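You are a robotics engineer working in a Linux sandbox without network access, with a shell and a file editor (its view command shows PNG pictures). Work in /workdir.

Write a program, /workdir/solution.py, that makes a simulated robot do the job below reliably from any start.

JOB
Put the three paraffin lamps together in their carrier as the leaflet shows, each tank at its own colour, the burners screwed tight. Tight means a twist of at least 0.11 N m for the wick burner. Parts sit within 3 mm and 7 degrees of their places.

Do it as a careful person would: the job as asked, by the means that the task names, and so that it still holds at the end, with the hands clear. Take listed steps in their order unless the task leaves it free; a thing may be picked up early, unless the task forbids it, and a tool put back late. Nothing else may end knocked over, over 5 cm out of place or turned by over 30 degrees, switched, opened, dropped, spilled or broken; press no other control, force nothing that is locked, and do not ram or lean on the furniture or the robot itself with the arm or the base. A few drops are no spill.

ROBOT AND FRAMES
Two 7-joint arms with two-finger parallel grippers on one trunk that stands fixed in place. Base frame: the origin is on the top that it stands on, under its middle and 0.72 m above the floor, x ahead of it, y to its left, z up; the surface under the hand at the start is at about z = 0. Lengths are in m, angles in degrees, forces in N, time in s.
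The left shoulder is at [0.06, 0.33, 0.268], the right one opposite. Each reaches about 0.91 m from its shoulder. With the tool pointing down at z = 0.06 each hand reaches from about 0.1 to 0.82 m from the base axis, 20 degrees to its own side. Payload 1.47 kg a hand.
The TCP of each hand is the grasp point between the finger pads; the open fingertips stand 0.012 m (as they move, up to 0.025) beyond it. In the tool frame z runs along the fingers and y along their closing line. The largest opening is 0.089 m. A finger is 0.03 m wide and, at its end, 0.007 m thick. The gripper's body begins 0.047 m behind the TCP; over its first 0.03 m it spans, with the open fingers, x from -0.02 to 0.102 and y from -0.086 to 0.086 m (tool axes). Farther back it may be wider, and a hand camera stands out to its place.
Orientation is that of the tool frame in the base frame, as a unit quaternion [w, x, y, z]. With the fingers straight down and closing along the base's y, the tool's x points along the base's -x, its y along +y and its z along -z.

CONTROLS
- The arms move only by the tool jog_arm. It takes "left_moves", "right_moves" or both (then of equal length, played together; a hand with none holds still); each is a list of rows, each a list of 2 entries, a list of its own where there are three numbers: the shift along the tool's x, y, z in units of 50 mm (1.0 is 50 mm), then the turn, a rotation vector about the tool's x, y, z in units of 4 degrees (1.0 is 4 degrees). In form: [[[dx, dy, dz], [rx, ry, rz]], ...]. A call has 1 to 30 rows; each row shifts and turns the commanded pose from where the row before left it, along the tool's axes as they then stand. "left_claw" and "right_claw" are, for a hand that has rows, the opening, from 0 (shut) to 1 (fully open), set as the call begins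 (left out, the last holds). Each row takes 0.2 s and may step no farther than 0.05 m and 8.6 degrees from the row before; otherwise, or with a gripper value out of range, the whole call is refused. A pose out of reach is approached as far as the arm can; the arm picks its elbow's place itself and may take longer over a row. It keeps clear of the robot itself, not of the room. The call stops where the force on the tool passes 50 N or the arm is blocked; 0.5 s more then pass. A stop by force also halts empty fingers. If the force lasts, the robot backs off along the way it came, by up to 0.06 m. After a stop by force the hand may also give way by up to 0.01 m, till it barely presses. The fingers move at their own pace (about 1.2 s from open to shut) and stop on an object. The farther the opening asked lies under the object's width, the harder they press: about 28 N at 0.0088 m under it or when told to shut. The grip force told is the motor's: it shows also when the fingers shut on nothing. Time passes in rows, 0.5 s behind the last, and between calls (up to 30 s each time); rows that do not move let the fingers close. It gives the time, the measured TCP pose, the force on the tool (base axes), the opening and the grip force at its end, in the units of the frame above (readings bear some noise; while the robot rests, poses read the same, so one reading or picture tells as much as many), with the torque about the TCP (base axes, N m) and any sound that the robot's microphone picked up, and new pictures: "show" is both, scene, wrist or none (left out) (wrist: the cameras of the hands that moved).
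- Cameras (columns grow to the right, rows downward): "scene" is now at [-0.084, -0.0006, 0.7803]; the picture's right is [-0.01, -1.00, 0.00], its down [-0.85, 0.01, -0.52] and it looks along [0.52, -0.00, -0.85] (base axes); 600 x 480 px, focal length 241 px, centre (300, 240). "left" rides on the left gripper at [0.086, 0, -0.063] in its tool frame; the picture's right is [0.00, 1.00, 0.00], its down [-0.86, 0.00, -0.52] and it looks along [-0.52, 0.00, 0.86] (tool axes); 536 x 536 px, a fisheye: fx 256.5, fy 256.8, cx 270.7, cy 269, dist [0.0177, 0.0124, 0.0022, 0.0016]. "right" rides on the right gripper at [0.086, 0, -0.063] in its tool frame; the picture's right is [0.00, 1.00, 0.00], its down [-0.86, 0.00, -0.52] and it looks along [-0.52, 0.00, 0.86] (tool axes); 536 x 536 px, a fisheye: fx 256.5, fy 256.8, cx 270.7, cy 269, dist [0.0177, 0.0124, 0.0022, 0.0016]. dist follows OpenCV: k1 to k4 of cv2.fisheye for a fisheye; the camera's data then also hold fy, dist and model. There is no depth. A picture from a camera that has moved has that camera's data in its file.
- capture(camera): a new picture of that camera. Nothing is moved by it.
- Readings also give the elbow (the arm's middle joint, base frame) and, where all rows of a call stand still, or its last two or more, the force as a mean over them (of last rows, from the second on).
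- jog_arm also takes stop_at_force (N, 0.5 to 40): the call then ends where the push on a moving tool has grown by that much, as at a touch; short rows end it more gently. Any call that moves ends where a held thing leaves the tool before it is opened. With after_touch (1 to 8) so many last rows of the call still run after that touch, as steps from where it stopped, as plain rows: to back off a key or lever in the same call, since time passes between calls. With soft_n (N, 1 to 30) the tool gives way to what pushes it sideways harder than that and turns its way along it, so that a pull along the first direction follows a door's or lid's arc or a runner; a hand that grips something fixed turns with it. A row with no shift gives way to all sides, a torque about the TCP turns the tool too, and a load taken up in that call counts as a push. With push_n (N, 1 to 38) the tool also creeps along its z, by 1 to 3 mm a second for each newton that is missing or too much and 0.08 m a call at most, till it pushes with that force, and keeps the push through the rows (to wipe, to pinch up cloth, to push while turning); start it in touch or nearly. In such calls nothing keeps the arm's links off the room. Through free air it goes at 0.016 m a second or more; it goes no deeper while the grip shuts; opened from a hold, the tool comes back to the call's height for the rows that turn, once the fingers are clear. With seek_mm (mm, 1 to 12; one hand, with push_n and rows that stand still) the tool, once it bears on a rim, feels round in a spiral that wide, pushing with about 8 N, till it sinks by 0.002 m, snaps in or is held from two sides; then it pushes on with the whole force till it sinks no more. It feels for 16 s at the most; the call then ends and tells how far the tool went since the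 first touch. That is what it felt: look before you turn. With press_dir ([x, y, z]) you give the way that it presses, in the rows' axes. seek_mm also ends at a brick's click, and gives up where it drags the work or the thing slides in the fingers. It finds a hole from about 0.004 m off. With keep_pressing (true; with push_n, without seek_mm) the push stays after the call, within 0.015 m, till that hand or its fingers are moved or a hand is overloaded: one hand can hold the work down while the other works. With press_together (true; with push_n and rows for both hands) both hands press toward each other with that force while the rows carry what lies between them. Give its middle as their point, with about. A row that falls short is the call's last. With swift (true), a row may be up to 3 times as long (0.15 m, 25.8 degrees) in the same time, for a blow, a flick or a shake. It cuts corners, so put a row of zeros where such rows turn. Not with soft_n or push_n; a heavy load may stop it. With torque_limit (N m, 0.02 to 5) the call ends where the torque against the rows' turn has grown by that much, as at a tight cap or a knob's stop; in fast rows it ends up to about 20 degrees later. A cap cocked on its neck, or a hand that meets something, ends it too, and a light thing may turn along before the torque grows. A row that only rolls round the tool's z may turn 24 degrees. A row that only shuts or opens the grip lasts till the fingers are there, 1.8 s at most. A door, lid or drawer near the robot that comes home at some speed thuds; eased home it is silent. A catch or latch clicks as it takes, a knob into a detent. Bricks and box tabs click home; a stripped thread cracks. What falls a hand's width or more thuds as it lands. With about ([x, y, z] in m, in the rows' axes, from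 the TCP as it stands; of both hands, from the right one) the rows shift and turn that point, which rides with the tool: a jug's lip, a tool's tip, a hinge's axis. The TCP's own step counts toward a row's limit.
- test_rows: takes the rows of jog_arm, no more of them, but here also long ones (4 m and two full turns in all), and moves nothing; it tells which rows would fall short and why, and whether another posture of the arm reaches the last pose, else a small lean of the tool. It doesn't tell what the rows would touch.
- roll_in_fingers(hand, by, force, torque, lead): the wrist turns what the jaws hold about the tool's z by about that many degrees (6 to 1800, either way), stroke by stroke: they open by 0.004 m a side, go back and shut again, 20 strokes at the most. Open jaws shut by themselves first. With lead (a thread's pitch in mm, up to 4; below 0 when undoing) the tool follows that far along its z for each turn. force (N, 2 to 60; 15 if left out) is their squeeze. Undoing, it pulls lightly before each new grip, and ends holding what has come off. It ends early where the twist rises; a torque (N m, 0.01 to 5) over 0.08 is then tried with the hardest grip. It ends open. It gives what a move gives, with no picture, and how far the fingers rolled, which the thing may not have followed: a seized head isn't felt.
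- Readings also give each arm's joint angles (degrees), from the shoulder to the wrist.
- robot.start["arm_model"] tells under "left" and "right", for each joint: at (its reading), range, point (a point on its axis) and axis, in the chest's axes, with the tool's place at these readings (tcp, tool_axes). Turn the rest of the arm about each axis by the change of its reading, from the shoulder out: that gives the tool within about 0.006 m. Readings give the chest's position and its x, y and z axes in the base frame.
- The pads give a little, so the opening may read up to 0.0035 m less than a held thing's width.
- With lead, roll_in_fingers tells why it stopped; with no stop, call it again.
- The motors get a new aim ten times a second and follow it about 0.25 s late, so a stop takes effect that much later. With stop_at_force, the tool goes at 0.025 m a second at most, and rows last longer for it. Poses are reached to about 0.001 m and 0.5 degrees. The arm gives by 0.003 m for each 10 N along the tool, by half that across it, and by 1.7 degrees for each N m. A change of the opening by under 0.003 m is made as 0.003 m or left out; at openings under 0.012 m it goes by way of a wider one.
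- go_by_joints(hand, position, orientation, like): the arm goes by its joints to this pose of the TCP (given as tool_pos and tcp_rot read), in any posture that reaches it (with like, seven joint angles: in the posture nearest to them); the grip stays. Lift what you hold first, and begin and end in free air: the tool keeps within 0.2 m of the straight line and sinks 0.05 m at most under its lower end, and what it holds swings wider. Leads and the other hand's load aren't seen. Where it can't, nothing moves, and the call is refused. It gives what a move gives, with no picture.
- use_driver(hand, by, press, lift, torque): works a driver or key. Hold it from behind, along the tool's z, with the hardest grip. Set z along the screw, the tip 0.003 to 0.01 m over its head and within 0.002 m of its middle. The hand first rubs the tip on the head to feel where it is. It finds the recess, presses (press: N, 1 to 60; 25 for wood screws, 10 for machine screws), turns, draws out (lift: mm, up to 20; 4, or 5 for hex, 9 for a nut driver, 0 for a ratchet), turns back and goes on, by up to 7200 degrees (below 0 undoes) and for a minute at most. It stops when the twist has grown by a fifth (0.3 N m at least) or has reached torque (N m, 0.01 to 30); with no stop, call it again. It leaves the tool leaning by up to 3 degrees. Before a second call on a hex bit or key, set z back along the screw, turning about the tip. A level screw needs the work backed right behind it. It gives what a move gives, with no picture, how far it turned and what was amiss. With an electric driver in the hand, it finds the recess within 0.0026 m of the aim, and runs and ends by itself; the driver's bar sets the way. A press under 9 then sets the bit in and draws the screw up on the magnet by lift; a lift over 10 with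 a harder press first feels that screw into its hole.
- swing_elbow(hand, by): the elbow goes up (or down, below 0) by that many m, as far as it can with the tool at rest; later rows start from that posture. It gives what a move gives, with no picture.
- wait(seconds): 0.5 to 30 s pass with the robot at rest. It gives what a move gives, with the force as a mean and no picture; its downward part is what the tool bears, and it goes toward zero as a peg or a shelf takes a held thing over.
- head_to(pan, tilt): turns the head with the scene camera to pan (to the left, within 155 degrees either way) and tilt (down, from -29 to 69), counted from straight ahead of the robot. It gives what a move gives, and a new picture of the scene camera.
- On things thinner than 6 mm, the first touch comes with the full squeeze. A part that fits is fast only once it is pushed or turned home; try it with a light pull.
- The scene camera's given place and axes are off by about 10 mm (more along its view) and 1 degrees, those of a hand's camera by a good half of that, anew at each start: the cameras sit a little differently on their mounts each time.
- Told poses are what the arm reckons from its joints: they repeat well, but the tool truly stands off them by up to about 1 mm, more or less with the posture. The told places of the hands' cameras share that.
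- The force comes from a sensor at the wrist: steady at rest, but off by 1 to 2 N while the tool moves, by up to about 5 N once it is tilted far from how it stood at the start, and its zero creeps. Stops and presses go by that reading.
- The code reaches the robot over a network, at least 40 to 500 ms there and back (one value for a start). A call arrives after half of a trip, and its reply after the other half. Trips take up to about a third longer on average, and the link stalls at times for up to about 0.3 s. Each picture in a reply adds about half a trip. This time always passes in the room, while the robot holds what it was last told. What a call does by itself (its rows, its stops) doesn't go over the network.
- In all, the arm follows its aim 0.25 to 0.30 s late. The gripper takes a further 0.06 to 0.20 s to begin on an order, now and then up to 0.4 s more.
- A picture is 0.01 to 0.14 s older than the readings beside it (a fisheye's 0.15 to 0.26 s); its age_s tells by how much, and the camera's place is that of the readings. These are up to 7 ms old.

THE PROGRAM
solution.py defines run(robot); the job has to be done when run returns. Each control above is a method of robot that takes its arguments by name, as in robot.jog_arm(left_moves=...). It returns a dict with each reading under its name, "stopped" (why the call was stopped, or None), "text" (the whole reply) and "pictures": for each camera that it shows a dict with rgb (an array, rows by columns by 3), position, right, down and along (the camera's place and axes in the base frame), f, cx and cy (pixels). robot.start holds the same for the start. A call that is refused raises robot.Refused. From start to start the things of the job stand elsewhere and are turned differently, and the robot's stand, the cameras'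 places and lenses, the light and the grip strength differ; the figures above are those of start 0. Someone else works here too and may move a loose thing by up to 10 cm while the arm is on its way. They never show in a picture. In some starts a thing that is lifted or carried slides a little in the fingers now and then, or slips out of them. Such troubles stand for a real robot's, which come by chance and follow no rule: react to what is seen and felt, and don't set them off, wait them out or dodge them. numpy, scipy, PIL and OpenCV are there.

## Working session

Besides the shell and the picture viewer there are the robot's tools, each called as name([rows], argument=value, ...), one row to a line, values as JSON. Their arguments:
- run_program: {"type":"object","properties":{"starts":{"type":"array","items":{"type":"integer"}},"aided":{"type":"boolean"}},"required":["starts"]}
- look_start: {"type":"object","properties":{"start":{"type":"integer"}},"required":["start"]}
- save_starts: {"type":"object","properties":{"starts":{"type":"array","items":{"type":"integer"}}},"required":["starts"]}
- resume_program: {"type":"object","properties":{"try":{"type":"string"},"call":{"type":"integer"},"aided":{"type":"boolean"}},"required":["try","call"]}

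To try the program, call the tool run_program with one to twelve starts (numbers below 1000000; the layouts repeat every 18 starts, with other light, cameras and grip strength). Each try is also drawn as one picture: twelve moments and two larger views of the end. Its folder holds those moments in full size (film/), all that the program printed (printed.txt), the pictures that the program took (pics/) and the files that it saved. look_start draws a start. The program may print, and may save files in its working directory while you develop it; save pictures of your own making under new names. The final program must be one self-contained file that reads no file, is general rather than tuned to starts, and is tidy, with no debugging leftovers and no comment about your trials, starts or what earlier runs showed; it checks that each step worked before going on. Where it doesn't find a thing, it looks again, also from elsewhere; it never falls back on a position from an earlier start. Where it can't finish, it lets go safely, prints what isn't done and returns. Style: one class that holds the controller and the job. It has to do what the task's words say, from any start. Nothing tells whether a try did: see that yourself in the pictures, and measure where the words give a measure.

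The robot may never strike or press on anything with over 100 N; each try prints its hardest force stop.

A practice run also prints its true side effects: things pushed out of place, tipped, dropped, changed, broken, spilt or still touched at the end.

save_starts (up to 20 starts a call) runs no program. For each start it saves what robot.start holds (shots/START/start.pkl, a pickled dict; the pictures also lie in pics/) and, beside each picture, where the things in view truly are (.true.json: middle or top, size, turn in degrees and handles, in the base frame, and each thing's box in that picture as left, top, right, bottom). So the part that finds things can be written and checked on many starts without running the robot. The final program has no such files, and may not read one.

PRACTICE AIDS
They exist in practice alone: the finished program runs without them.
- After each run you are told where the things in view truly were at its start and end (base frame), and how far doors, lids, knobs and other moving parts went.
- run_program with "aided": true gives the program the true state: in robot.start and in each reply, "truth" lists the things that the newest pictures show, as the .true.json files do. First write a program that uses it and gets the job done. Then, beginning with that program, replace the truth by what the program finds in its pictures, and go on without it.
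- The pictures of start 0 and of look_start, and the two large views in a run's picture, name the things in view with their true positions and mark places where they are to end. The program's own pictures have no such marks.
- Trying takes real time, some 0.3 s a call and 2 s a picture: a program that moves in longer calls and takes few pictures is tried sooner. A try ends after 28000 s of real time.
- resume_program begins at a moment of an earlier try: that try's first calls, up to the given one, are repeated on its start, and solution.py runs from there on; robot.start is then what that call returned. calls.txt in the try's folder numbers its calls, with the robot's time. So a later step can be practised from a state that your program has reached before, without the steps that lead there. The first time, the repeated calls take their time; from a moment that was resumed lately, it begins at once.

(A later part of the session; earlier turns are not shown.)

```bash
cd /workdir; wc -l src/*.py dev/*.py; cat src/a_head.py src/b_shapes.py
```

```text
   136 src/a_head.py
   271 src/b_shapes.py
   300 src/c_motion.py
   242 src/d_vision.py
   133 src/e_job.py
   124 src/f_plan.py
   274 src/g_job.py
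    45 dev/ba.py
   128 dev/base.py
     3 dev/cal0.py
    26 dev/calall.py
    22 dev/carve1.py
    42 dev/colours.py
    19 dev/crops.py
    11 dev/curt.py
     7 dev/data.py
    31 dev/dplan.py
    15 dev/dplan2.py
    22 dev/draw.py
    23 dev/ev_base.py
    21 dev/ev_held.py
    37 dev/ex1.py
    25 dev/ex2.py
    16 dev/ex3.py
    21 dev/ex4.py
    29 dev/ex5.py
    12 dev/g1.py
    11 dev/g2.py
    14 dev/g3.py
    10 dev/g4.py
    42 dev/geo.py
    26 dev/kin.py
    18 dev/m1.py
    46 dev/m2.py
    13 dev/m3.py
    18 dev/m4.py
    15 dev/mkworld.py
    19 dev/mock.py
    18 dev/p1.py
    17 dev/p2.py
    13 dev/p3.py
    39 dev/pv.py
    10 dev/refl1.py
    14 dev/refl2.py
    24 dev/refl3.py
    48 dev/replay.py
    53 dev/shapefit.py
    16 dev/sheet.py
   114 dev/sim.py
     3 dev/simlog.py
  1401 dev/sol013.py
    21 dev/stats.py
    18 dev/t_carve.py
    50 dev/t_collect.py
    13 dev/t_curt.py
    90 dev/t_job.py
    26 dev/t_log.py
    16 dev/t_probe.py
    23 dev/tclose.py
    40 dev/tplan.py
    26 dev/tpres.py
    14 dev/truth.py
    29 dev/tsurvey.py
     7 dev/v.py
  4410 total
"""Assemble three paraffin lamps in their carrier with two arms and their wrist cameras.

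Poses are 4 x 4 matrices in the base frame, lengths are in metres and angles in radians unless
a name says otherwise. A part's frame has its origin in the middle of its foot and z along its axis.
"""
import functools
import itertools
import math
from types import SimpleNamespace as Record

import cv2
import numpy as np
from scipy import ndimage
from scipy.sparse.csgraph import dijkstra
from scipy.spatial import ConvexHull, cKDTree
from scipy.spatial.transform import Rotation

HANDS = ("left", "right")
OTHER = {"left": "right", "right": "left"}
FULL_OPENING = 0.089
PARKED = np.radians([90, -8, -88, 68, 0, 110])
UP = np.array([0.0, 0.0, 1.0])
DOWNWARD = np.diag([-1.0, 1.0, -1.0, 1.0])
CAMERA_MOUNT = np.array([[0, -0.8556, -0.5176, 0.0864], [1, 0, 0, 0], [0, -0.5176, 0.8556, -0.0632], [0, 0, 0, 1]])


def shift(x=0.0, y=0.0, z=0.0):
    pose = np.eye(4)
    pose[:3, 3] = x, y, z
    return pose


def turn(axis, degrees):
    pose = np.eye(4)
    pose[:3, :3] = Rotation.from_euler(axis, degrees, degrees=True).as_matrix()
    return pose


def nudge(step):
    """The pose made of a shift and a rotation vector."""
    pose = shift(*step[:3])
    pose[:3, :3] = Rotation.from_rotvec(step[3:6]).as_matrix()
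    return pose


def invert(pose):
    return np.linalg.inv(pose)


def apply(pose, points):
    return np.asarray(points) @ pose[:3, :3].T + pose[:3, 3]


def unit(vectors):
    return vectors / np.maximum(np.linalg.norm(vectors, axis=-1, keepdims=True), 1e-12)


def angle(a, b):
    """Degrees between two directions."""
    return np.degrees(np.arccos(np.clip(np.sum(unit(a) * unit(b), -1), -1, 1)))


def heading(vector):
    return math.degrees(math.atan2(vector[1], vector[0]))


def blend(start, end, share):
    """The pose part way along the straight line and the shortest turn between two poses."""
    pose = start @ nudge(np.r_[0, 0, 0, share * Rotation.from_matrix(start[:3, :3].T @ end[:3, :3]).as_rotvec()])
    pose[:3, 3] += share * (end[:3, 3] - start[:3, 3])
    return pose


def box(x, y, z, colour=None, bevel=0.0):
    """A box between the given limits."""
    low, high = np.array([x, y, z], float).T
    half = (high - low) / 2
    corners = [signs * (half - bevel * cut) for signs in itertools.product((-1, 1), repeat=3) for cut in 1 - np.eye(3)]
    return Record(pose=shift(*(low + high) / 2), half=half, round=False, colour=colour, corners=np.array(corners))


def rod(profile, colour=None):
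    """A body turned about the z axis from pairs of radius and height."""
    radii, heights = np.array(profile, float).T
    middle, around = (heights[0] + heights[-1]) / 2, np.linspace(0, 2 * np.pi, 28, endpoint=False)
    corners = [(1.004 * r * math.cos(a), 1.004 * r * math.sin(a), z - middle) for r, z in profile for a in around]
    return Record(pose=shift(z=middle), half=np.array([radii.max(), radii.max(), heights[-1] - middle]), round=True,
                  colour=colour, corners=np.array(corners))


def tube(radius, z0, z1, colour=None):
    return rod([(radius, z0), (radius, z1)], colour)


def placed(pose, solids):
    return [Record(**{**vars(solid), "pose": pose @ solid.pose}) for solid in solids]


def distance(points, solids, limit=0.1):
    """Signed distance from points to the nearest solid, not told beyond the limit."""
    flat = points.reshape(-1, 3)
    best = np.full(len(flat), float(limit))
    low, high = flat.min(0), flat.max(0)
    for solid in solids:
        axes, middle = solid.pose[:3, :3], solid.pose[:3, 3]
        reach = np.abs(axes) @ solid.half + limit
        if np.any(middle - reach > high) or np.any(middle + reach < low):
            continue
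        near = np.flatnonzero(np.abs(flat[:, 2] - middle[2]) < reach[2])
        local = np.abs((flat[near] - middle) @ axes)
        if solid.round:
            local[:, 0], local[:, 1] = np.hypot(local[:, 0], local[:, 1]), -1.0
        local -= solid.half
        gap = np.linalg.norm(np.maximum(local, 0), axis=1) + np.minimum(local.max(1, initial=-1), 0)
        best[near] = np.minimum(best[near], gap)
    return best.reshape(points.shape[:-1])


def fingertip(opening):
    """How far the fingertips stand beyond the TCP at this opening."""
    return math.sqrt(0.055 ** 2 - (0.035465 - (FULL_OPENING - opening) / 2) ** 2) - 0.030


def gripper_balls(opening):
    """Rows of x, y, z and radius that fill the gripper, in the tool frame."""
    tip, half, wide = fingertip(opening), opening / 2, 0.0563 + 0.356 * opening
    side = [(x, half + 0.0035, tip - z, 0.0035)
            for x in (-0.0125, -0.006, 0, 0.006, 0.0125) for z in (0.0035, 0.011, 0.019, 0.027, 0.035)]
    side += [(x, half + 0.0065, tip - z, 0.006) for x in (-0.004, 0.004) for z in (0.015, 0.025, 0.035)]
    side += [(0, y, z, 0.015) for y, z in np.linspace((half + 0.007, tip - 0.052), (wide - 0.014, -0.058), 3)]
    side += [(0.006, 0.028, z, 0.031) for z in (-0.076, -0.1, -0.125)]
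    side += [(-0.032, 0.015, -0.1, 0.028), (0, 0.045, -0.16, 0.016)]
    middle = [(0.006, 0, -0.076, 0.029), (0, 0, -0.15, 0.047), (0.093, 0, -0.072, 0.022), (0.093, 0, -0.085, 0.022),
              (0.068, 0, -0.1, 0.012), (0.048, 0, -0.113, 0.012)]
    side = np.array(side)
    return np.vstack([side, side * [1, -1, 1, 1], middle])


PAINTS = ("red", "green", "blue")
COLOURS = (*PAINTS, "brass", "copper", "black", "white", "board", "glass", "rim", None)
POCKETS = {"red": 0.096, "green": 0.0, "blue": -0.096}
SLOTS = (-0.088, 0.0, 0.088)
BITES = ((0.008, 0), (0.002, 0), (0.004, 0.007), (0.004, -0.007))
SHAPES = {
    **{paint + " tank": [
        box((-0.0267, 0.0267), (-0.0267, 0.0267), (0, 0.04), paint, 0.0023), tube(0.012, 0.04, 0.046, "brass"),
        tube(0.0075, 0.046, 0.0461, "black"), box((0.027, 0.0374), (-0.0098, 0.0098), (0.02, 0.04), "brass"),
        box((0.0292, 0.0348), (-0.0052, 0.0052), (0.04, 0.0401), "black")] for paint in PAINTS},
    "burner": [tube(0.0027, 0, 0.0203, "white"), tube(0.0065, 0.0203, 0.027, "brass"), tube(0.0119, 0.027, 0.035, "brass"),
               tube(0.0211, 0.035, 0.0464, "brass"), tube(0.004, 0.0464, 0.057, "brass"), tube(0.0031, 0.057, 0.06, "black")],
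    "dome": [rod([(0.0131, 0), (0.0131, 0.0194), (0.0088, 0.0251)], "copper"), tube(0.0056, 0.0251, 0.0252, "black")],
    "reflector": [box((-0.0008, 0.0008), (-0.0049, 0.0049), (0, 0.042), "brass"),
                  *placed(shift(z=0.0665) @ turn("y", 90), [tube(0.0261, -0.0015, 0.0015), tube(0.0264, 0, 0.0001, "rim")])],
    "chimney": [rod([(0.0182, 0), (0.0187, 0.011)], "glass"),
                rod([(0.0187, 0.011), (0.022, 0.025), (0.0228, 0.035), (0.0223, 0.041), (0.02, 0.051), (0.0156, 0.066)], "glass"),
                rod([(0.0156, 0.066), (0.0148, 0.096)], "glass"), tube(0.0136, 0.096, 0.0961, "rim")],
    "carrier": [box((-0.05, 0.05), (-0.15, 0.15), (0, 0.0283)),
                *[box((-0.03, 0.03), (y - 0.004, y + 0.004), (0.028, 0.052)) for y in (-0.141, 0.141)],
                *[box((-0.0484, -0.0372), (y - 0.029, y + 0.029), (0.0283, 0.0285), paint) for paint, y in POCKETS.items()]],
    "leaflet": [box((0, 0.195), (-0.21, 0.21), (0, 0.001), "white"),
                *placed(turn("y", 29), [box((0, 0.002), (-0.21, 0.21), (0, 0.305), "white"),
                                        box((0.002, 0.06), (-0.2, 0.2), (0.04, 0.26))])],
    "rack": [box((-0.128, 0.128), (-0.051, 0.153), (0, 0.008), "board"), box((-0.12, 0.12), (-0.02, 0.02), (0, 0.038)),
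             *[solid for x in SLOTS for solid in placed(shift(x), [tube(0.007, 0.038, 0.0381, "black")])]],
    "rail": [box((-0.127, 0.127), (-0.029, 0.173), (0, 0.008), "board"), box((-0.121, 0.121), (-0.016, 0.016), (0, 0.025))],
    "room": [box((-2, 2), (-2, 2), (-1, 0)), box((-2, 2), (-1, -0.62), (0, 0.25)), box((-2, 2), (-1, -0.595), (0.222, 0.25)),
             box((-2, 2), (-1, -0.635), (0, 0.6)), box((-2, 2), (-1, -0.665), (0, 2)),
             box((-2, -0.39), (-1, -0.46), (0, 2)), box((0.48, 2), (-1, -0.46), (0, 2))],
    "stand": [tube(0.055, 0, 0.1), box((-0.12, 0.088), (-0.04, 0.04), (0.08, 0.125)),
              box((-0.25, -0.04), (-0.08, 0.08), (0.68, 0.9)),
              *placed(shift(0.005, 0, 0.11) @ turn("y", -13), [tube(0.03, 0, 0.7)]),
              *[solid for y in (-0.33, 0.33) for solid in placed(shift(0.06, y), [
                  tube(0.066, 0, 0.012), tube(0.048, 0, 0.15), box((-0.11, 0), (-0.03, 0.03), (0, 0.06))])]],
}
# The colour and blob size by which a part is spotted, the height of its middle, the tilts at which it can come to rest,
# and the likeness that is enough to believe in it.
LOOKS = {
    **{paint + " tank": Record(colour=paint, size=0.022, middle=0.022, tilts=(0, 90, 160), enough=0.5) for paint in PAINTS},
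    "burner": Record(colour="brass", size=0.013, middle=0.04, tilts=(0, 62, 148), enough=0.32),
    "dome": Record(colour="copper", size=0.009, middle=0.012, tilts=(0, 90, 180), enough=0.5),
    "chimney": Record(colour="glass", size=0.012, middle=0.04, tilts=(0, 98), enough=0.42),
    "reflector": Record(colour="white", size=0.018, middle=0.0665, tilts=(90,), enough=0.3),
}
# The steps in the leaflet's order. A part's seat is given on the carrier or on its tank. It enters that by so much,
# and is pushed with so many newtons till the slack or less is left.
STEPS = {
    "tank": Record(spins=2, seat=shift(-0.0045, 0, 0.014), entry=0.0145, push=12, slack=0.005),
    "burner": Record(spins=18, seat=shift(z=0.019), entry=0.027, push=5, slack=0.012),
    "dome": Record(spins=18, seat=shift(z=0.057), entry=0.022, push=4, slack=0.004),
    "reflector": Record(spins=2, seat=shift(0.032, 0, 0.022), entry=0.018, push=5, slack=0.009),
    "chimney": Record(spins=18, seat=shift(z=0.057), entry=0.025, push=4, slack=0.004),
}


def hold(width, middle, frame=DOWNWARD, pitches=(20, 140), bites=BITES, cost=0.0, press=0.0):
    """A way to hold a part across a width, with the tool in a frame at the middle of that width.

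    The tool may pitch by so much for a seat and for a stopover. A bite tells how deep the middle lies between the fingers
    and how far to their side. The hand comes lower by the press, so that the fingers slide on the table.
    """
    return Record(width=width, middle=middle, frame=frame, pitches=pitches, bites=bites, cost=cost, press=press)


HOLDS = {
    "tank": (hold(0.0541, (0, 0, 0.029)), hold(0.0641, (0.005, 0, 0.029), turn("z", 90) @ DOWNWARD, cost=2)),
    "burner": (hold(0.0422, (0, 0, 0.042), pitches=(70, 140)),
               hold(0.0114, (0, 0, 0.0407), DOWNWARD @ turn("x", 90) @ shift(z=-0.0211), (-1, 10), BITES[:1], cost=10)),
    "dome": (hold(0.0269, (0, 0, 0.0185)),),
    "reflector": (hold(0.003, (0, 0, 0.068), turn("z", 90) @ DOWNWARD, (50, -1)),
                  hold(0.0522, (0, 0, 0.0665), DOWNWARD, (70, 90), ((-0.001, 0.0125), (-0.001, -0.0125)), 8, 0.002)),
    "chimney": (hold(0.0296, (0, 0, 0.083)),),
}
HOVER = 0.06
SPARE = 0.01
TIGHTENING = 0.16
THREAD_DEGREES = 600
CELL = 0.004
FLOOR_PLAN = np.stack(np.meshgrid(np.arange(-0.16, 0.8, CELL), np.arange(-0.84, 0.84, CELL), indexing="ij"), -1)


@functools.cache
def mesh(kind):
    """Face planes of a shape's convex pieces, and points along their edges with the two faces that meet there."""
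    planes, starts, rows = [], [], []
    for solid in SHAPES[kind]:
        hull = ConvexHull(apply(solid.pose, solid.corners))
        faces, index = np.unique(hull.equations.round(7), axis=0, return_inverse=True)
        starts.append(len(planes))
        planes.extend(faces)
        spacing = max(0.002, solid.half.max() / 20)
        for face, (triangle, neighbours) in enumerate(zip(hull.simplices, hull.neighbors)):
            for k, neighbour in enumerate(neighbours):
                if solid.colour and index[face] < index[neighbour]:
                    a, b = hull.points[np.delete(triangle, k)]
                    count = max(round(np.linalg.norm(b - a) / spacing), int(solid.round))
                    rows += [(*(a + (b - a) * (i + 0.5) / count), *(b - a), *solid.pose[:3, 3], starts[-1] + index[face],
                              starts[-1] + index[neighbour], COLOURS.index(solid.colour)) for i in range(count)]
    rows, tips = np.reshape(rows, (-1, 12)), np.vstack([apply(s.pose, s.corners) for s in SHAPES[kind]])
    return Record(planes=np.array(planes), starts=starts, colours=np.array([COLOURS.index(s.colour) for s in SHAPES[kind]]),
                  points=rows[:, :3], along=rows[:, 3:6], middles=rows[:, 6:9], faces=rows[:, 9:11].astype(int),
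                  colour=rows[:, 11].astype(int), corners=tips, radius=np.linalg.norm(tips, axis=1).max())


def depths(kind, eye, rays):
    """How far rays from the eye run before they enter each piece of a shape, all in the shape's frame."""
    shape = mesh(kind)
    toward = rays @ shape.planes[:, :3].T + 1e-12
    reach = -(shape.planes[:, :3] @ eye + shape.planes[:, 3]) / toward
    enter = np.maximum.reduceat(np.where(toward < 0, reach, 0), shape.starts, 1)
    leave = np.minimum.reduceat(np.where(toward > 0, reach, np.inf), shape.starts, 1)
    return np.where(enter < leave, enter, np.inf)


def outline(kind, eye):
    """Points of a shape's colour borders as seen from the eye, with their outward directions and colours."""
    shape = mesh(kind)
    facing = (shape.planes[:, :3] @ eye + shape.planes[:, 3] > 0)[shape.faces]
    on = facing[:, 0] != facing[:, 1]
    points, colours = shape.points[on], shape.colour[on]
    outward = unit(np.cross(points - eye, shape.along[on]))
    outward *= np.sign(np.sum(outward * (points - shape.middles[on]), 1, keepdims=True))
    beside = depths(kind, eye, unit(points + 0.0004 * outward - eye))
    nearest = beside.min(1)
    merged = np.isfinite(nearest) & (shape.colours[beside.argmin(1)] == colours)
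    keep = ~merged & (nearest > np.linalg.norm(points - eye, axis=1) - 0.001)
    untinted = np.where(colours == COLOURS.index("glass"), 0.0027, 0)[:, None]
    return (points - untinted * outward)[keep], outward[keep], colours[keep]


def project(view, points):
    """Pixels at which a fisheye view shows these points."""
    local = (np.asarray(points) - view.pose[:3, 3]) @ view.pose[:3, :3]
    radius = np.hypot(local[..., 0], local[..., 1])
    off_axis = np.minimum(np.arctan2(radius, local[..., 2]), 1.6)
    bent = off_axis * np.polyval(view.lens, off_axis ** 2)
    return local[..., :2] * (bent / np.maximum(radius, 1e-12))[..., None] * view.focal + view.centre


def sample(image, pixels):
    """Interpolated values of an image at a two-dimensional array of pixels."""
    return cv2.remap(image, pixels.astype(np.float32), None, cv2.INTER_LINEAR) / np.float32(255)


def ramp(values, low, high):
    return np.clip((values - low) / (high - low), 0, 1)


def ridges(image, width):
    """How far an image stands out in lines and spots narrower than so many pixels."""
    return cv2.morphologyEx(image, cv2.MORPH_TOPHAT, np.ones((width, width), np.uint8))


def colour_maps(rgb):
    """How much each pixel looks like each of the COLOURS."""
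    soft = cv2.GaussianBlur(rgb.astype(np.float32), (0, 0), 0.7)
    red, green, blue = np.log(soft + 8).transpose(2, 0, 1)
    u, v, light = red - green, green - blue, soft.max(2)
    cool, hue = -u - 0.5 * v, cv2.GaussianBlur(ramp(0.5 * v - u, -0.2, 0.2), (0, 0), 1)
    maps = {
        "red": ramp(u - 1.4 * np.maximum(v, 0), 0.2, 0.6),
        "green": ramp(np.minimum(-u, 3 * v), 0, 0.35),
        "blue": ramp(-v - 0.3 * u, -0.04, 0.3),
        "brass": np.maximum(ramp(v - 0.3 * np.maximum(u - 0.3, 0), 0.34, 0.7),
                            ramp(v - u, 0.13, 0.3) * ramp(u, -0.08, 0) * ramp(light, 130, 190)),
        "copper": ramp(np.minimum(np.minimum(u - 0.1, 1.6 * v), u - 0.5 * v + 0.15), 0.2, 0.5),
        "black": ramp(light, 100, 30),
        "white": ramp(cool, -0.2, -0.05) * ramp(light, 40, 80),
        "board": 1 - hue,
        "glass": hue,
        "rim": ramp(ridges(cool, 9), 0.02, 0.3) * ramp(light, 30, 60),
    }
    return np.array([255 * maps[colour] for colour in COLOURS[:-1]], np.uint8)


def find_borders(view, points, outward, colours, reach):
    """Look across each outline point, as far as the reach, for the border of its colour.

    Gives the outward offsets in pixels, how clear each border is, and the metres that a pixel spans there.
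    """
    pixel = np.linalg.norm(points - view.pose[:3, 3], axis=1) / view.focal[0]
    span = int(2 * max(reach / pixel.mean(), 1.5))
    steps = np.arange(-span - 8, span + 9) / 2
    at = project(view, points)
    across = at[:, None] + steps[:, None] * (project(view, points + outward * pixel[:, None]) - at)[:, None]
    height, width = view.rgb.shape[:2]
    level = sample(view.maps.reshape(-1, width), np.clip(across, 0, height - 1) + np.outer(colours, [0, height])[:, None])
    rgb = sample(view.rgb, across)
    sharp = np.linalg.norm(rgb[:, 6:-10] - rgb[:, 10:-6], axis=2)
    drop = np.maximum(level[:, 4:-12], level[:, 6:-10]) - np.minimum(level[:, 10:-6], level[:, 12:-4])
    clear = ramp(drop, 0, np.where(colours == COLOURS.index("board"), 0.12, 0.6)[:, None])
    response = clear * sharp / (sharp + 0.5)
    faint, line = colours == COLOURS.index("glass"), colours == COLOURS.index("rim")
    response[faint] = np.maximum(level[faint, :-16] - level[faint, 16:], 0)
    response[line] = level[line, 8:-8]
    clear[faint], clear[line] = ramp(response[faint], 0, 0.12), ramp(response[line], 0, 0.25)
    steps, rows = steps[8:-8], np.arange(len(points))
    peak = (response * (1 - 2 * (steps / span) ** 2)).argmax(1)
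    weights = np.maximum(response - 0.5 * response[rows, peak, None], 0) * (np.abs(steps - steps[peak, None]) < 2.1)
    return weights @ steps / (weights.sum(1) + 1e-9), clear[rows, peak], pixel


def peaks(score, count, apart):
    """The highest cells of a score over the floor plan, as rows of x and y."""
    tops = np.argwhere((score == ndimage.maximum_filter(score, int(2 * apart / CELL) + 1)) & (score > 0))
    return FLOOR_PLAN[tuple(tops[np.argsort(-score[tuple(tops.T)])[:count]].T)]


def patch_mean(plan, x, y, yaw):
    """For each cell of a plan, its mean over a rectangle that is given in a frame turned by the yaw."""
    size = int(1.5 * np.abs([x, y]).max() / CELL)
    cells = np.stack(np.meshgrid(*[np.arange(-size, size + 1) * CELL] * 2, indexing="ij"), -1) @ turn("z", yaw)[:2, :2]
    inside = np.all((cells >= [x[0], y[0]]) & (cells <= [x[1], y[1]]), 2)
    return cv2.filter2D(plan, -1, inside / inside.sum(), borderType=cv2.BORDER_CONSTANT)


def resting_poses(kind, spot, ground):
    """Ways in which a part may stand or lie with its middle over a spot."""
    look, square = LOOKS[kind], kind.endswith("tank")
    for lean in look.tilts:
        for yaw in range(0, 360, 30 if square or lean % 180 else 360):
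            for spin in (90, 180, 270) if square and lean else (0,):
                pose = shift(*spot) @ turn("z", yaw) @ turn("y", lean) @ turn("z", spin) @ shift(z=-look.middle)
                yield shift(z=ground - apply(pose, mesh(kind).corners)[:, 2].min()) @ pose


def middle(part):
    return apply(part.pose, UP * LOOKS[part.kind].middle)


def corners(thing):
    return apply(thing.pose, mesh(thing.kind).corners)


def family(kind):
    return kind.split()[-1]


def tilt(pose):
    return angle(pose[:3, 2], UP)


def level(pose):
    """The upright pose with the same origin and heading."""
    return shift(*pose[:3, 3]) @ turn("z", heading(pose[:3, 0]))


def spins(kind):
    """Turns about its axis under which a part fits its seat alike."""
    count = 1 if family(kind) == "tank" else STEPS[kind].spins
    return [turn("z", 360 * i / count) for i in range(count)]


def is_at(part, pose, reach=0.003, degrees=7.0):
    offset = invert(pose) @ part.pose
    facing = {"tank": offset[0, 0], "reflector": abs(offset[0, 0])}.get(family(part.kind), 1)
    return np.linalg.norm(offset[:3, 3]) < reach and min(offset[2, 2], facing) > math.cos(math.radians(degrees))


def grips(kind, way, pitch, bite):
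    """Tool poses, in a part's frame, that hold it in this way."""
    count, (depth, aside) = STEPS[family(kind)].spins, bite
    return [shift(*way.middle) @ turn("z", 360 * i / count) @ way.frame @ turn("y", pitch)
            @ shift(aside, 0, depth - fingertip(way.width)) for i in range(count)]


class Stuck(Exception):
    """The job can't go on."""
```

```bash
cd /workdir; cat src/c_motion.py
```

```text
class LampJob:
    """The controller and the job."""

    def __init__(self, robot):
        self.robot = robot
        self.reading = robot.start
        self.random = np.random.default_rng(0)
        self.arms = {hand: self.build_arm(hand) for hand in HANDS}
        self.things = [Record(kind="stand", pose=np.eye(4))]
        self.room, self.carrier = Record(kind="room", pose=None), Record(kind="carrier", pose=None)
        self.rail = None
        self.places = [Record(step=step, paint=paint, kind=f"{paint} tank" if step == "tank" else step,
                              part=None, done=False, retakes=0, turned=0.0) for step in STEPS for paint in PAINTS]
        self.unexplored = True
        self.misses = []
        self.held = {hand: None for hand in HANDS}
        self.correction = {hand: np.eye(4) for hand in HANDS}

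    # Readings and commands

    def command(self, name, **arguments):
        self.reading = getattr(self.robot, name)(**arguments)
        return self.reading

    def tool(self, hand):
        w, x, y, z = self.reading[hand + "_tcp_rot"]
        return nudge(np.r_[self.reading[hand + "_tool_pos"], Rotation.from_quat([x, y, z, w]).as_rotvec()])

    def joints(self, hand):
        return np.radians(self.reading[hand + "_joint angles"])

    def opening(self, hand):
        return float(np.clip(self.reading[hand + "_gripper_width"], 0, FULL_OPENING))

    def set_opening(self, hand, opening, **options):
        """Stand still while the fingers go to an opening, or stay as they are for None."""
        if opening is not None:
            options[hand + "_claw"] = float(np.clip(opening / FULL_OPENING, 0, 1))
        return self.command("jog_arm", **{hand + "_moves": [[[0, 0, 0], [0, 0, 0]]]}, **options)

    def glide(self, hand, *goals, step=0.025, **options):
        """Move the tool along straight lines through some poses. Tells whether it got there without being stopped."""
        poses = [self.tool(hand)]
        for start, goal in zip(poses + list(goals), goals):
            way = invert(start) @ goal
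            swing = np.degrees(Rotation.from_matrix(way[:3, :3]).magnitude())
            count = min(int(max(np.linalg.norm(way[:3, 3]) / step, swing / 6)) + 1, 30 if goal is goals[-1] else 10, 31 - len(poses))
            poses += [blend(start, goal, (i + 1) / count) for i in range(count)]
        steps = [invert(a) @ b for a, b in zip(poses, poses[1:])]
        rows = [[(s[:3, 3] / 0.05).tolist(), (Rotation.from_matrix(s[:3, :3]).as_rotvec(degrees=True) / 4).tolist()]
                for s in steps]
        return not self.command("jog_arm", **{hand + "_moves": rows}, **options)["stopped"]

    def rise(self, hand, by):
        return self.glide(hand, shift(z=by) @ self.tool(hand))

    # Kinematics

    def build_arm(self, hand):
        """Joint twists, balls that fill the links, and a table of postures to start searches from."""
        model, chest = self.robot.start["arm_model"][hand], np.array(self.robot.start["chest position"])
        points, axes = np.array(model["point"]) + chest, unit(np.array(model["axis"], float))
        twists = np.zeros((7, 4, 4))
        twists[:, :3, :3] = np.cross(np.eye(3), axes[:, None])
        twists[:, :3, 3] = -np.cross(axes, points)
        tool = shift(*(np.array(model["tcp"]) + chest))
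        tool[:3, :3] = Rotation.from_matrix(np.array(model["tool_axes"]).T).as_matrix()
        shoulder, elbow, wrist, flange = points[[1, 3, 4, 6]]
        upper, fore = unit(points[2] - shoulder), axes[4] * np.sign((wrist - elbow) @ axes[4])
        a, b, c = axes[[1, 3, 5]] * np.array([[1], [-1], [-1]]) * (1 if hand == "right" else -1)
        bend = wrist - 0.3425 * fore
        spine = [(shoulder * [1, 1, 0], 0, 0), (shoulder, 0, 0.05), (shoulder + 0.065 * a, 1, 0.052),
                 (shoulder + 0.06 * a + 0.118 * upper, 2, 0.052), (shoulder + 0.11 * upper - 0.005 * a, 2, 0.052),
                 (shoulder + 0.21 * upper, 2, 0.046),
                 (0.4 * elbow + 0.6 * (shoulder + 0.255 * upper) - 0.014 * b, 3, 0.046),
                 (elbow - 0.017 * b, 3, 0.046), (elbow + 0.068 * b, 3, 0.045), (bend + 0.098 * fore + 0.062 * b, 4, 0.043),
                 (bend + 0.09 * fore, 4, 0.045), (bend + 0.185 * fore, 4, 0.042),
                 (wrist + 0.05 * c - 0.085 * fore, 5, 0.033), (wrist + 0.048 * c, 5, 0.039), (wrist - 0.022 * c, 5, 0.042),
                 (flange - 0.1 * tool[:3, 2] - 0.006 * c, 6, 0.047), (flange, 6, 0.042)]
        balls = np.array([(*point, 1, radius + 0.005, link) for (p, _, _), (q, link, radius) in zip(spine, spine[1:])
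                          for point in np.linspace(q, p, int(np.linalg.norm(q - p) / 0.045) + 1, endpoint=False)])
        arm = Record(at=np.radians(model["at"]), limits=np.radians(model["range"]).T, points=points, axes=axes,
                     twists=twists, tool=tool, balls=balls[:, :4], radii=balls[:, 4], link=balls[:, 5].astype(int))
        seeds = self.random.normal([0, -0.2, 0, 2.1, 0, 1.3, 0], [1.2, 0.7, 0.7, 0.6, 0.9, 0.7, 0], (40000, 7))
        arm.seeds = seeds[np.all((seeds > arm.limits[0]) & (seeds < arm.limits[1]), 1)]
        arm.seed_tools = self.links(arm, arm.seeds)[:, 7] @ tool
        arm.seed_tree = cKDTree(np.c_[arm.seed_tools[:, :3, 3], 0.25 * arm.seed_tools[:, :3, 2]])
        return arm

    @staticmethod
    def links(arm, postures):
        """How each link has moved from the model's posture, for a batch of postures."""
        frames = np.tile(np.eye(4), (len(postures), 8, 1, 1))
        for j, twist in enumerate(arm.twists):
            a = (postures[:, j] - arm.at[j])[:, None, None]
            frames[:, j + 1] = frames[:, j] @ (np.eye(4) + np.sin(a) * twist + (1 - np.cos(a)) * (twist @ twist))
        return frames

    def solve(self, arm, goals, postures, rounds=14):
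        """Damped inverse kinematics for a batch. Gives the postures and which of them reach their goals."""
        for _ in range(rounds):
            frames = self.links(arm, postures)
            tools = frames[:, 7] @ arm.tool
            axes = np.einsum("njab,jb->nja", frames[:, :7, :3, :3], arm.axes)
            points = np.einsum("njab,jb->nja", frames[:, :7, :3, :3], arm.points) + frames[:, :7, :3, 3]
            twist = np.cross(tools[:, :3, :3], goals[:, :3, :3], axis=1).sum(2) / 2
            error = np.c_[goals[:, :3, 3] - tools[:, :3, 3], 0.3 * twist]
            jacobian = np.concatenate([np.cross(axes, tools[:, None, :3, 3] - points), 0.3 * axes], 2)
            normal = jacobian.transpose(0, 2, 1) @ jacobian + 2e-4 * np.eye(6)
            step = (jacobian @ np.linalg.solve(normal, error[..., None]))[..., 0]
            step *= 0.4 / np.maximum(np.abs(step).max(1, keepdims=True), 0.4)
            postures = np.clip(postures + step, arm.limits[0] + 0.03, arm.limits[1] - 0.03)
        return postures, np.abs(tools - goals).max((1, 2)) < 5e-4

    def seeds(self, hand, goals, count):
        arm = self.arms[hand]
        index = arm.seed_tree.query(np.c_[goals[:, :3, 3], 0.25 * goals[:, :3, 2]], count - 1)[1]
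        present = np.broadcast_to(self.joints(hand), (len(goals), 1, 7))
        postures = np.concatenate([arm.seeds[index], present], 1)
        tools = (self.links(arm, postures.reshape(-1, 7))[:, 7] @ arm.tool).reshape(len(goals), count, 4, 4)
        along = np.einsum("ksab,ka->ksb", tools[..., :3, :2], goals[:, :3, 0])
        roll = np.arctan2(along[..., 1], along[..., 0]) * np.sign(arm.axes[6] @ arm.tool[:3, 2])
        postures[..., 6] = (postures[..., 6] + roll + np.pi) % (2 * np.pi) - np.pi
        return postures.reshape(-1, 7)

    # Keeping clear

    def solids(self, without=()):
        """Everything on and around the table that isn't in a hand."""
        loose = [t for t in self.things if not any(t is u for u in (*without, *self.held.values()))]
        unknown = [box((-1, 1), (-1, 1), (0, 0.095))] if self.unexplored else []
        return [solid for thing in loose for solid in placed(thing.pose, SHAPES[thing.kind])] + unknown

    def surroundings(self, hand, without=(), parked=True):
        """What a hand has to keep clear of: the things, and the other arm as it stands or will stand when parked."""
        other = OTHER[hand]
        balls = self.robot_balls(other, np.r_[PARKED, self.joints(other)[6]] if parked else self.joints(other))
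        return Record(solids=self.solids(without), balls=balls[balls[:, 3] > 0.01])

    def hand_balls(self, hand, opening=None):
        """Balls that fill the gripper and what it holds, in the tool frame."""
        balls = gripper_balls(self.opening(hand) if opening is None else opening)
        part = self.held[hand]
        if part is None:
            return balls
        load = [(*apply(part.grip @ s.pose, point), s.half.min()) for s in SHAPES[part.kind]
                for point in np.array(np.meshgrid(*[np.unique([h, 0, -h]) for h in s.half - s.half.min()])).reshape(3, -1).T]
        return np.vstack([balls, load])

    def robot_balls(self, hand, posture):
        """Balls that fill an arm and its gripper, in the base frame."""
        arm, balls = self.arms[hand], gripper_balls(self.opening(hand))
        frames = self.links(arm, posture[None])[0]
        tool = self.tool(hand) if np.array_equal(posture, self.joints(hand)) else frames[7] @ arm.tool
        return np.vstack([np.c_[np.einsum("mab,mb->ma", frames[arm.link, :3], arm.balls), arm.radii],
                          np.c_[apply(tool, balls[:, :3]), balls[:, 3]]])

    @staticmethod
    def room_at(centres, around, limit):
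        """Free space around points, not told beyond the limit."""
        balls = around.balls
        squares = (centres ** 2).sum(-1)[..., None] - 2 * centres @ balls[:, :3].T + (balls[:, :3] ** 2).sum(1)
        return np.minimum(distance(centres, around.solids, limit), (np.sqrt(np.maximum(squares, 0)) - balls[:, 3]).min(-1) - 0.015)

    def hand_gaps(self, tools, balls, around):
        """Free space around each ball of the hand, for a batch of tool poses."""
        return self.room_at(balls[:, :3] @ tools[:, :3, :3].transpose(0, 2, 1) + tools[:, None, :3, 3], around, 0.07) - balls[:, 3]

    def arm_gaps(self, arm, frames, around):
        """Free space around the moving links, toward the room, the other arm and the arm's own trunk."""
        centres = np.einsum("nmab,mb->nma", frames[:, arm.link, :3], arm.balls)
        moving, inner, outer = arm.link > 0, arm.link <= 2, arm.link >= 5
        elbow_play = 0.015 * np.isin(arm.link, (3, 4))
        gaps = self.room_at(centres[:, moving], around, 0.14) - (arm.radii + elbow_play)[moving]
        bulk = gripper_balls(FULL_OPENING)
        bulk = bulk[bulk[:, 3] > 0.01]
        tools = frames[:, 7] @ arm.tool
        ends = np.concatenate([centres[:, outer], bulk[:, :3] @ tools[:, :3, :3].transpose(0, 2, 1) + tools[:, None, :3, 3]], 1)
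        own = (np.linalg.norm(ends[:, :, None] - centres[:, None, inner], axis=3) - arm.radii[inner]).min(2)
        return np.c_[gaps, own - np.r_[arm.radii[outer], bulk[:, 3] + 0.02]]

    def rate(self, hand, paths, balls, around, margin=0.001, tries=14):
        """Best postures for each candidate path of tool poses, and its cost (infinite where it can't be done)."""
        arm, paths = self.arms[hand], np.array(paths)
        count, length = paths.shape[:2]
        gaps = self.hand_gaps(paths.reshape(-1, 4, 4), balls, around).reshape(count, -1)
        scale = np.tile(0.002 + 0.3 * balls[:, 3], length)
        costs = np.where(gaps.min(1) > margin, 3 * np.exp(-np.maximum(gaps, 0) / scale).max(1), np.inf)
        costs += 0.2 * np.exp(-np.maximum(gaps, 0) / scale).sum(1) / length
        best = np.zeros((count, length, 7))
        free = np.flatnonzero(np.isfinite(costs))
        if len(free) == 0:
            return best, costs
        postures, chain, strain = self.seeds(hand, paths[free, 0], tries), [], 0
        for i in range(length):
            postures, reached = self.solve(arm, np.repeat(paths[free, i], tries, 0), postures, 8 if i else 16)
            room = self.arm_gaps(arm, self.links(arm, postures), around).min(1)
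            slack = np.minimum(postures - arm.limits[0], arm.limits[1] - postures)
            here = (6 * np.exp(-np.maximum(room, 0) / 0.015) + 4 * np.exp(-slack / 0.08).sum(1)
                    + 0.3 * postures[:, 2] ** 2 + 0.1 * postures[:, 4] ** 2 + 2 * np.exp(-(postures[:, 5] / 0.3) ** 2))
            strain = np.maximum(strain, np.where(reached & (room > 0.004) & (slack.min(1) > 0.05), here, np.inf))
            chain.append(postures)
        strain = strain + 0.12 * np.abs(chain[0] - self.joints(hand)) @ [2, 2, 2, 2, 2, 2, 1]
        pick = np.arange(len(free)) * tries + strain.reshape(-1, tries).argmin(1)
        best[free], costs[free] = np.stack(chain, 1)[pick], costs[free] + strain[pick]
        return best, costs

    def route(self, hand, goal, samples):
        """Postures that lead to the goal posture by straight moves of the joints, or None."""
        arm, around, balls = self.arms[hand], self.surroundings(hand, parked=False), self.hand_balls(hand)
        start = self.joints(hand)

        def gaps(postures):
            frames = self.links(arm, postures)
            tools = frames[:, 7] @ arm.tool
            return np.c_[self.hand_gaps(tools, balls, around), self.arm_gaps(arm, frames, around)], tools

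        end_gaps, ends = gaps(np.array([start, goal]))
        steepest = angle(ends[:, :3, 2], -UP).max() + (15 if self.held[hand] else 60)

        def is_free(a, b):
            postures = np.linspace(a, b, int(np.abs(b - a).max() / 0.03) + 2)
            room, tools = gaps(postures)
            away = np.abs(postures[:, None] - [start, goal]).max(2)[..., None]
            needed = np.minimum(0.018, (end_gaps - 0.002 + 0.02 * away).min(1))
            return np.all(room > needed) and angle(tools[:, :3, 2], -UP).max() < steepest

        if is_free(start, goal):
            return [goal]
        shares = np.r_[0, 1, 0, 1, self.random.uniform(0, 1, samples)]
        spread = np.r_[0, 0, 0, 0, self.random.uniform(0, 0.12, samples)]
        lifts = np.r_[0.06, 0.06, 0.15, 0.15, self.random.uniform(0.03, 0.3, samples)]
        seeds = start + shares[:, None] * (goal - start) + 5 * spread[:, None] * self.random.normal(size=(len(shares), 7))
        goals = self.links(arm, seeds)[:, 7] @ arm.tool
        for pose, share, wide, lift in zip(goals, shares, spread, lifts):
            line = blend(ends[0], ends[1], share)
            axis = np.cross(pose[:3, 2], line[:3, 2])
            pose[:] = nudge(np.r_[0, 0, 0, unit(axis) * np.radians(angle(pose[:3, 2], line[:3, 2]))]) @ pose
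            pose[:3, 3] = line[:3, 3] + lift * UP + wide * self.random.normal(size=3) * [1, 1, 0]
        postures, reached = self.solve(arm, goals, seeds)
        nodes = np.vstack([start, goal, postures[reached & (gaps(postures)[0].min(1) > 0.01)]])
        lengths = np.linalg.norm((nodes[:, None] - nodes) * [1, 1, 1, 1, 0.7, 0.7, 0.3], axis=2) + 0.3
        cleared = {(0, 1): False}
        for _ in range(4 * samples):
            for (i, j), free in cleared.items():
                if not free:
                    lengths[i, j] = lengths[j, i] = 0
            before, way = dijkstra(lengths, indices=1, return_predecessors=True)[1], [0]
            while before[way[-1]] >= 0:
                way.append(before[way[-1]])
            if len(way) == 1:
                break
            for edge in (tuple(sorted(pair)) for pair in zip(way, way[1:])):
                if edge not in cleared:
                    cleared[edge] = is_free(*nodes[list(edge)])
                if not cleared[edge]:
                    break
            else:
                return list(nodes[way[1:]])
        return None

    def travel(self, hand, goal):
        """Go to a posture through free air, in hops short enough to stay on the checked way."""
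        arm = self.arms[hand]
        for samples in (30, 100, 200):
            way = self.route(hand, goal, samples)
            if way is None:
                continue
            try:
                for a, b in zip([self.joints(hand)] + way, way):
                    hops = int(np.max(np.abs(b - a) / [1, 0.8, 1, 0.8, 1.2, 1, 2.6])) + 1
                    for posture in np.linspace(a, b, hops + 1)[1:]:
                        pose = self.links(arm, posture[None])[0, 7] @ arm.tool
                        x, y, z, w = Rotation.from_matrix(pose[:3, :3]).as_quat().tolist()
                        if self.command("go_by_joints", hand=hand, position=pose[:3, 3].tolist(), orientation=[w, x, y, z],
                                        like=np.degrees(posture).tolist())["stopped"]:
                            return False
                return True
            except self.robot.Refused:
                continue
        return False

    def go_to_best(self, hand, poses, penalties=0.0, margin=0.012):
        """Go to the most convenient of several tool poses. Gives its index, or None."""
        self.park(OTHER[hand])
        postures, costs = self.rate(hand, [[pose] for pose in poses], self.hand_balls(hand), self.surroundings(hand), margin)
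        costs = costs + penalties
        for i in np.argsort(costs)[:4]:
            if np.isfinite(costs[i]) and self.travel(hand, postures[i, 0]):
                return i
        return None

    def park(self, hand):
        """Raise an arm out of the other's way, with its shoulder turned to the back."""
        return self.is_parked(hand) or self.travel(hand, np.r_[PARKED, self.joints(hand)[6]])

    def is_parked(self, hand):
        return np.abs(PARKED - self.joints(hand)[:6])[[1, 3, 5]].max() < 0.05
```

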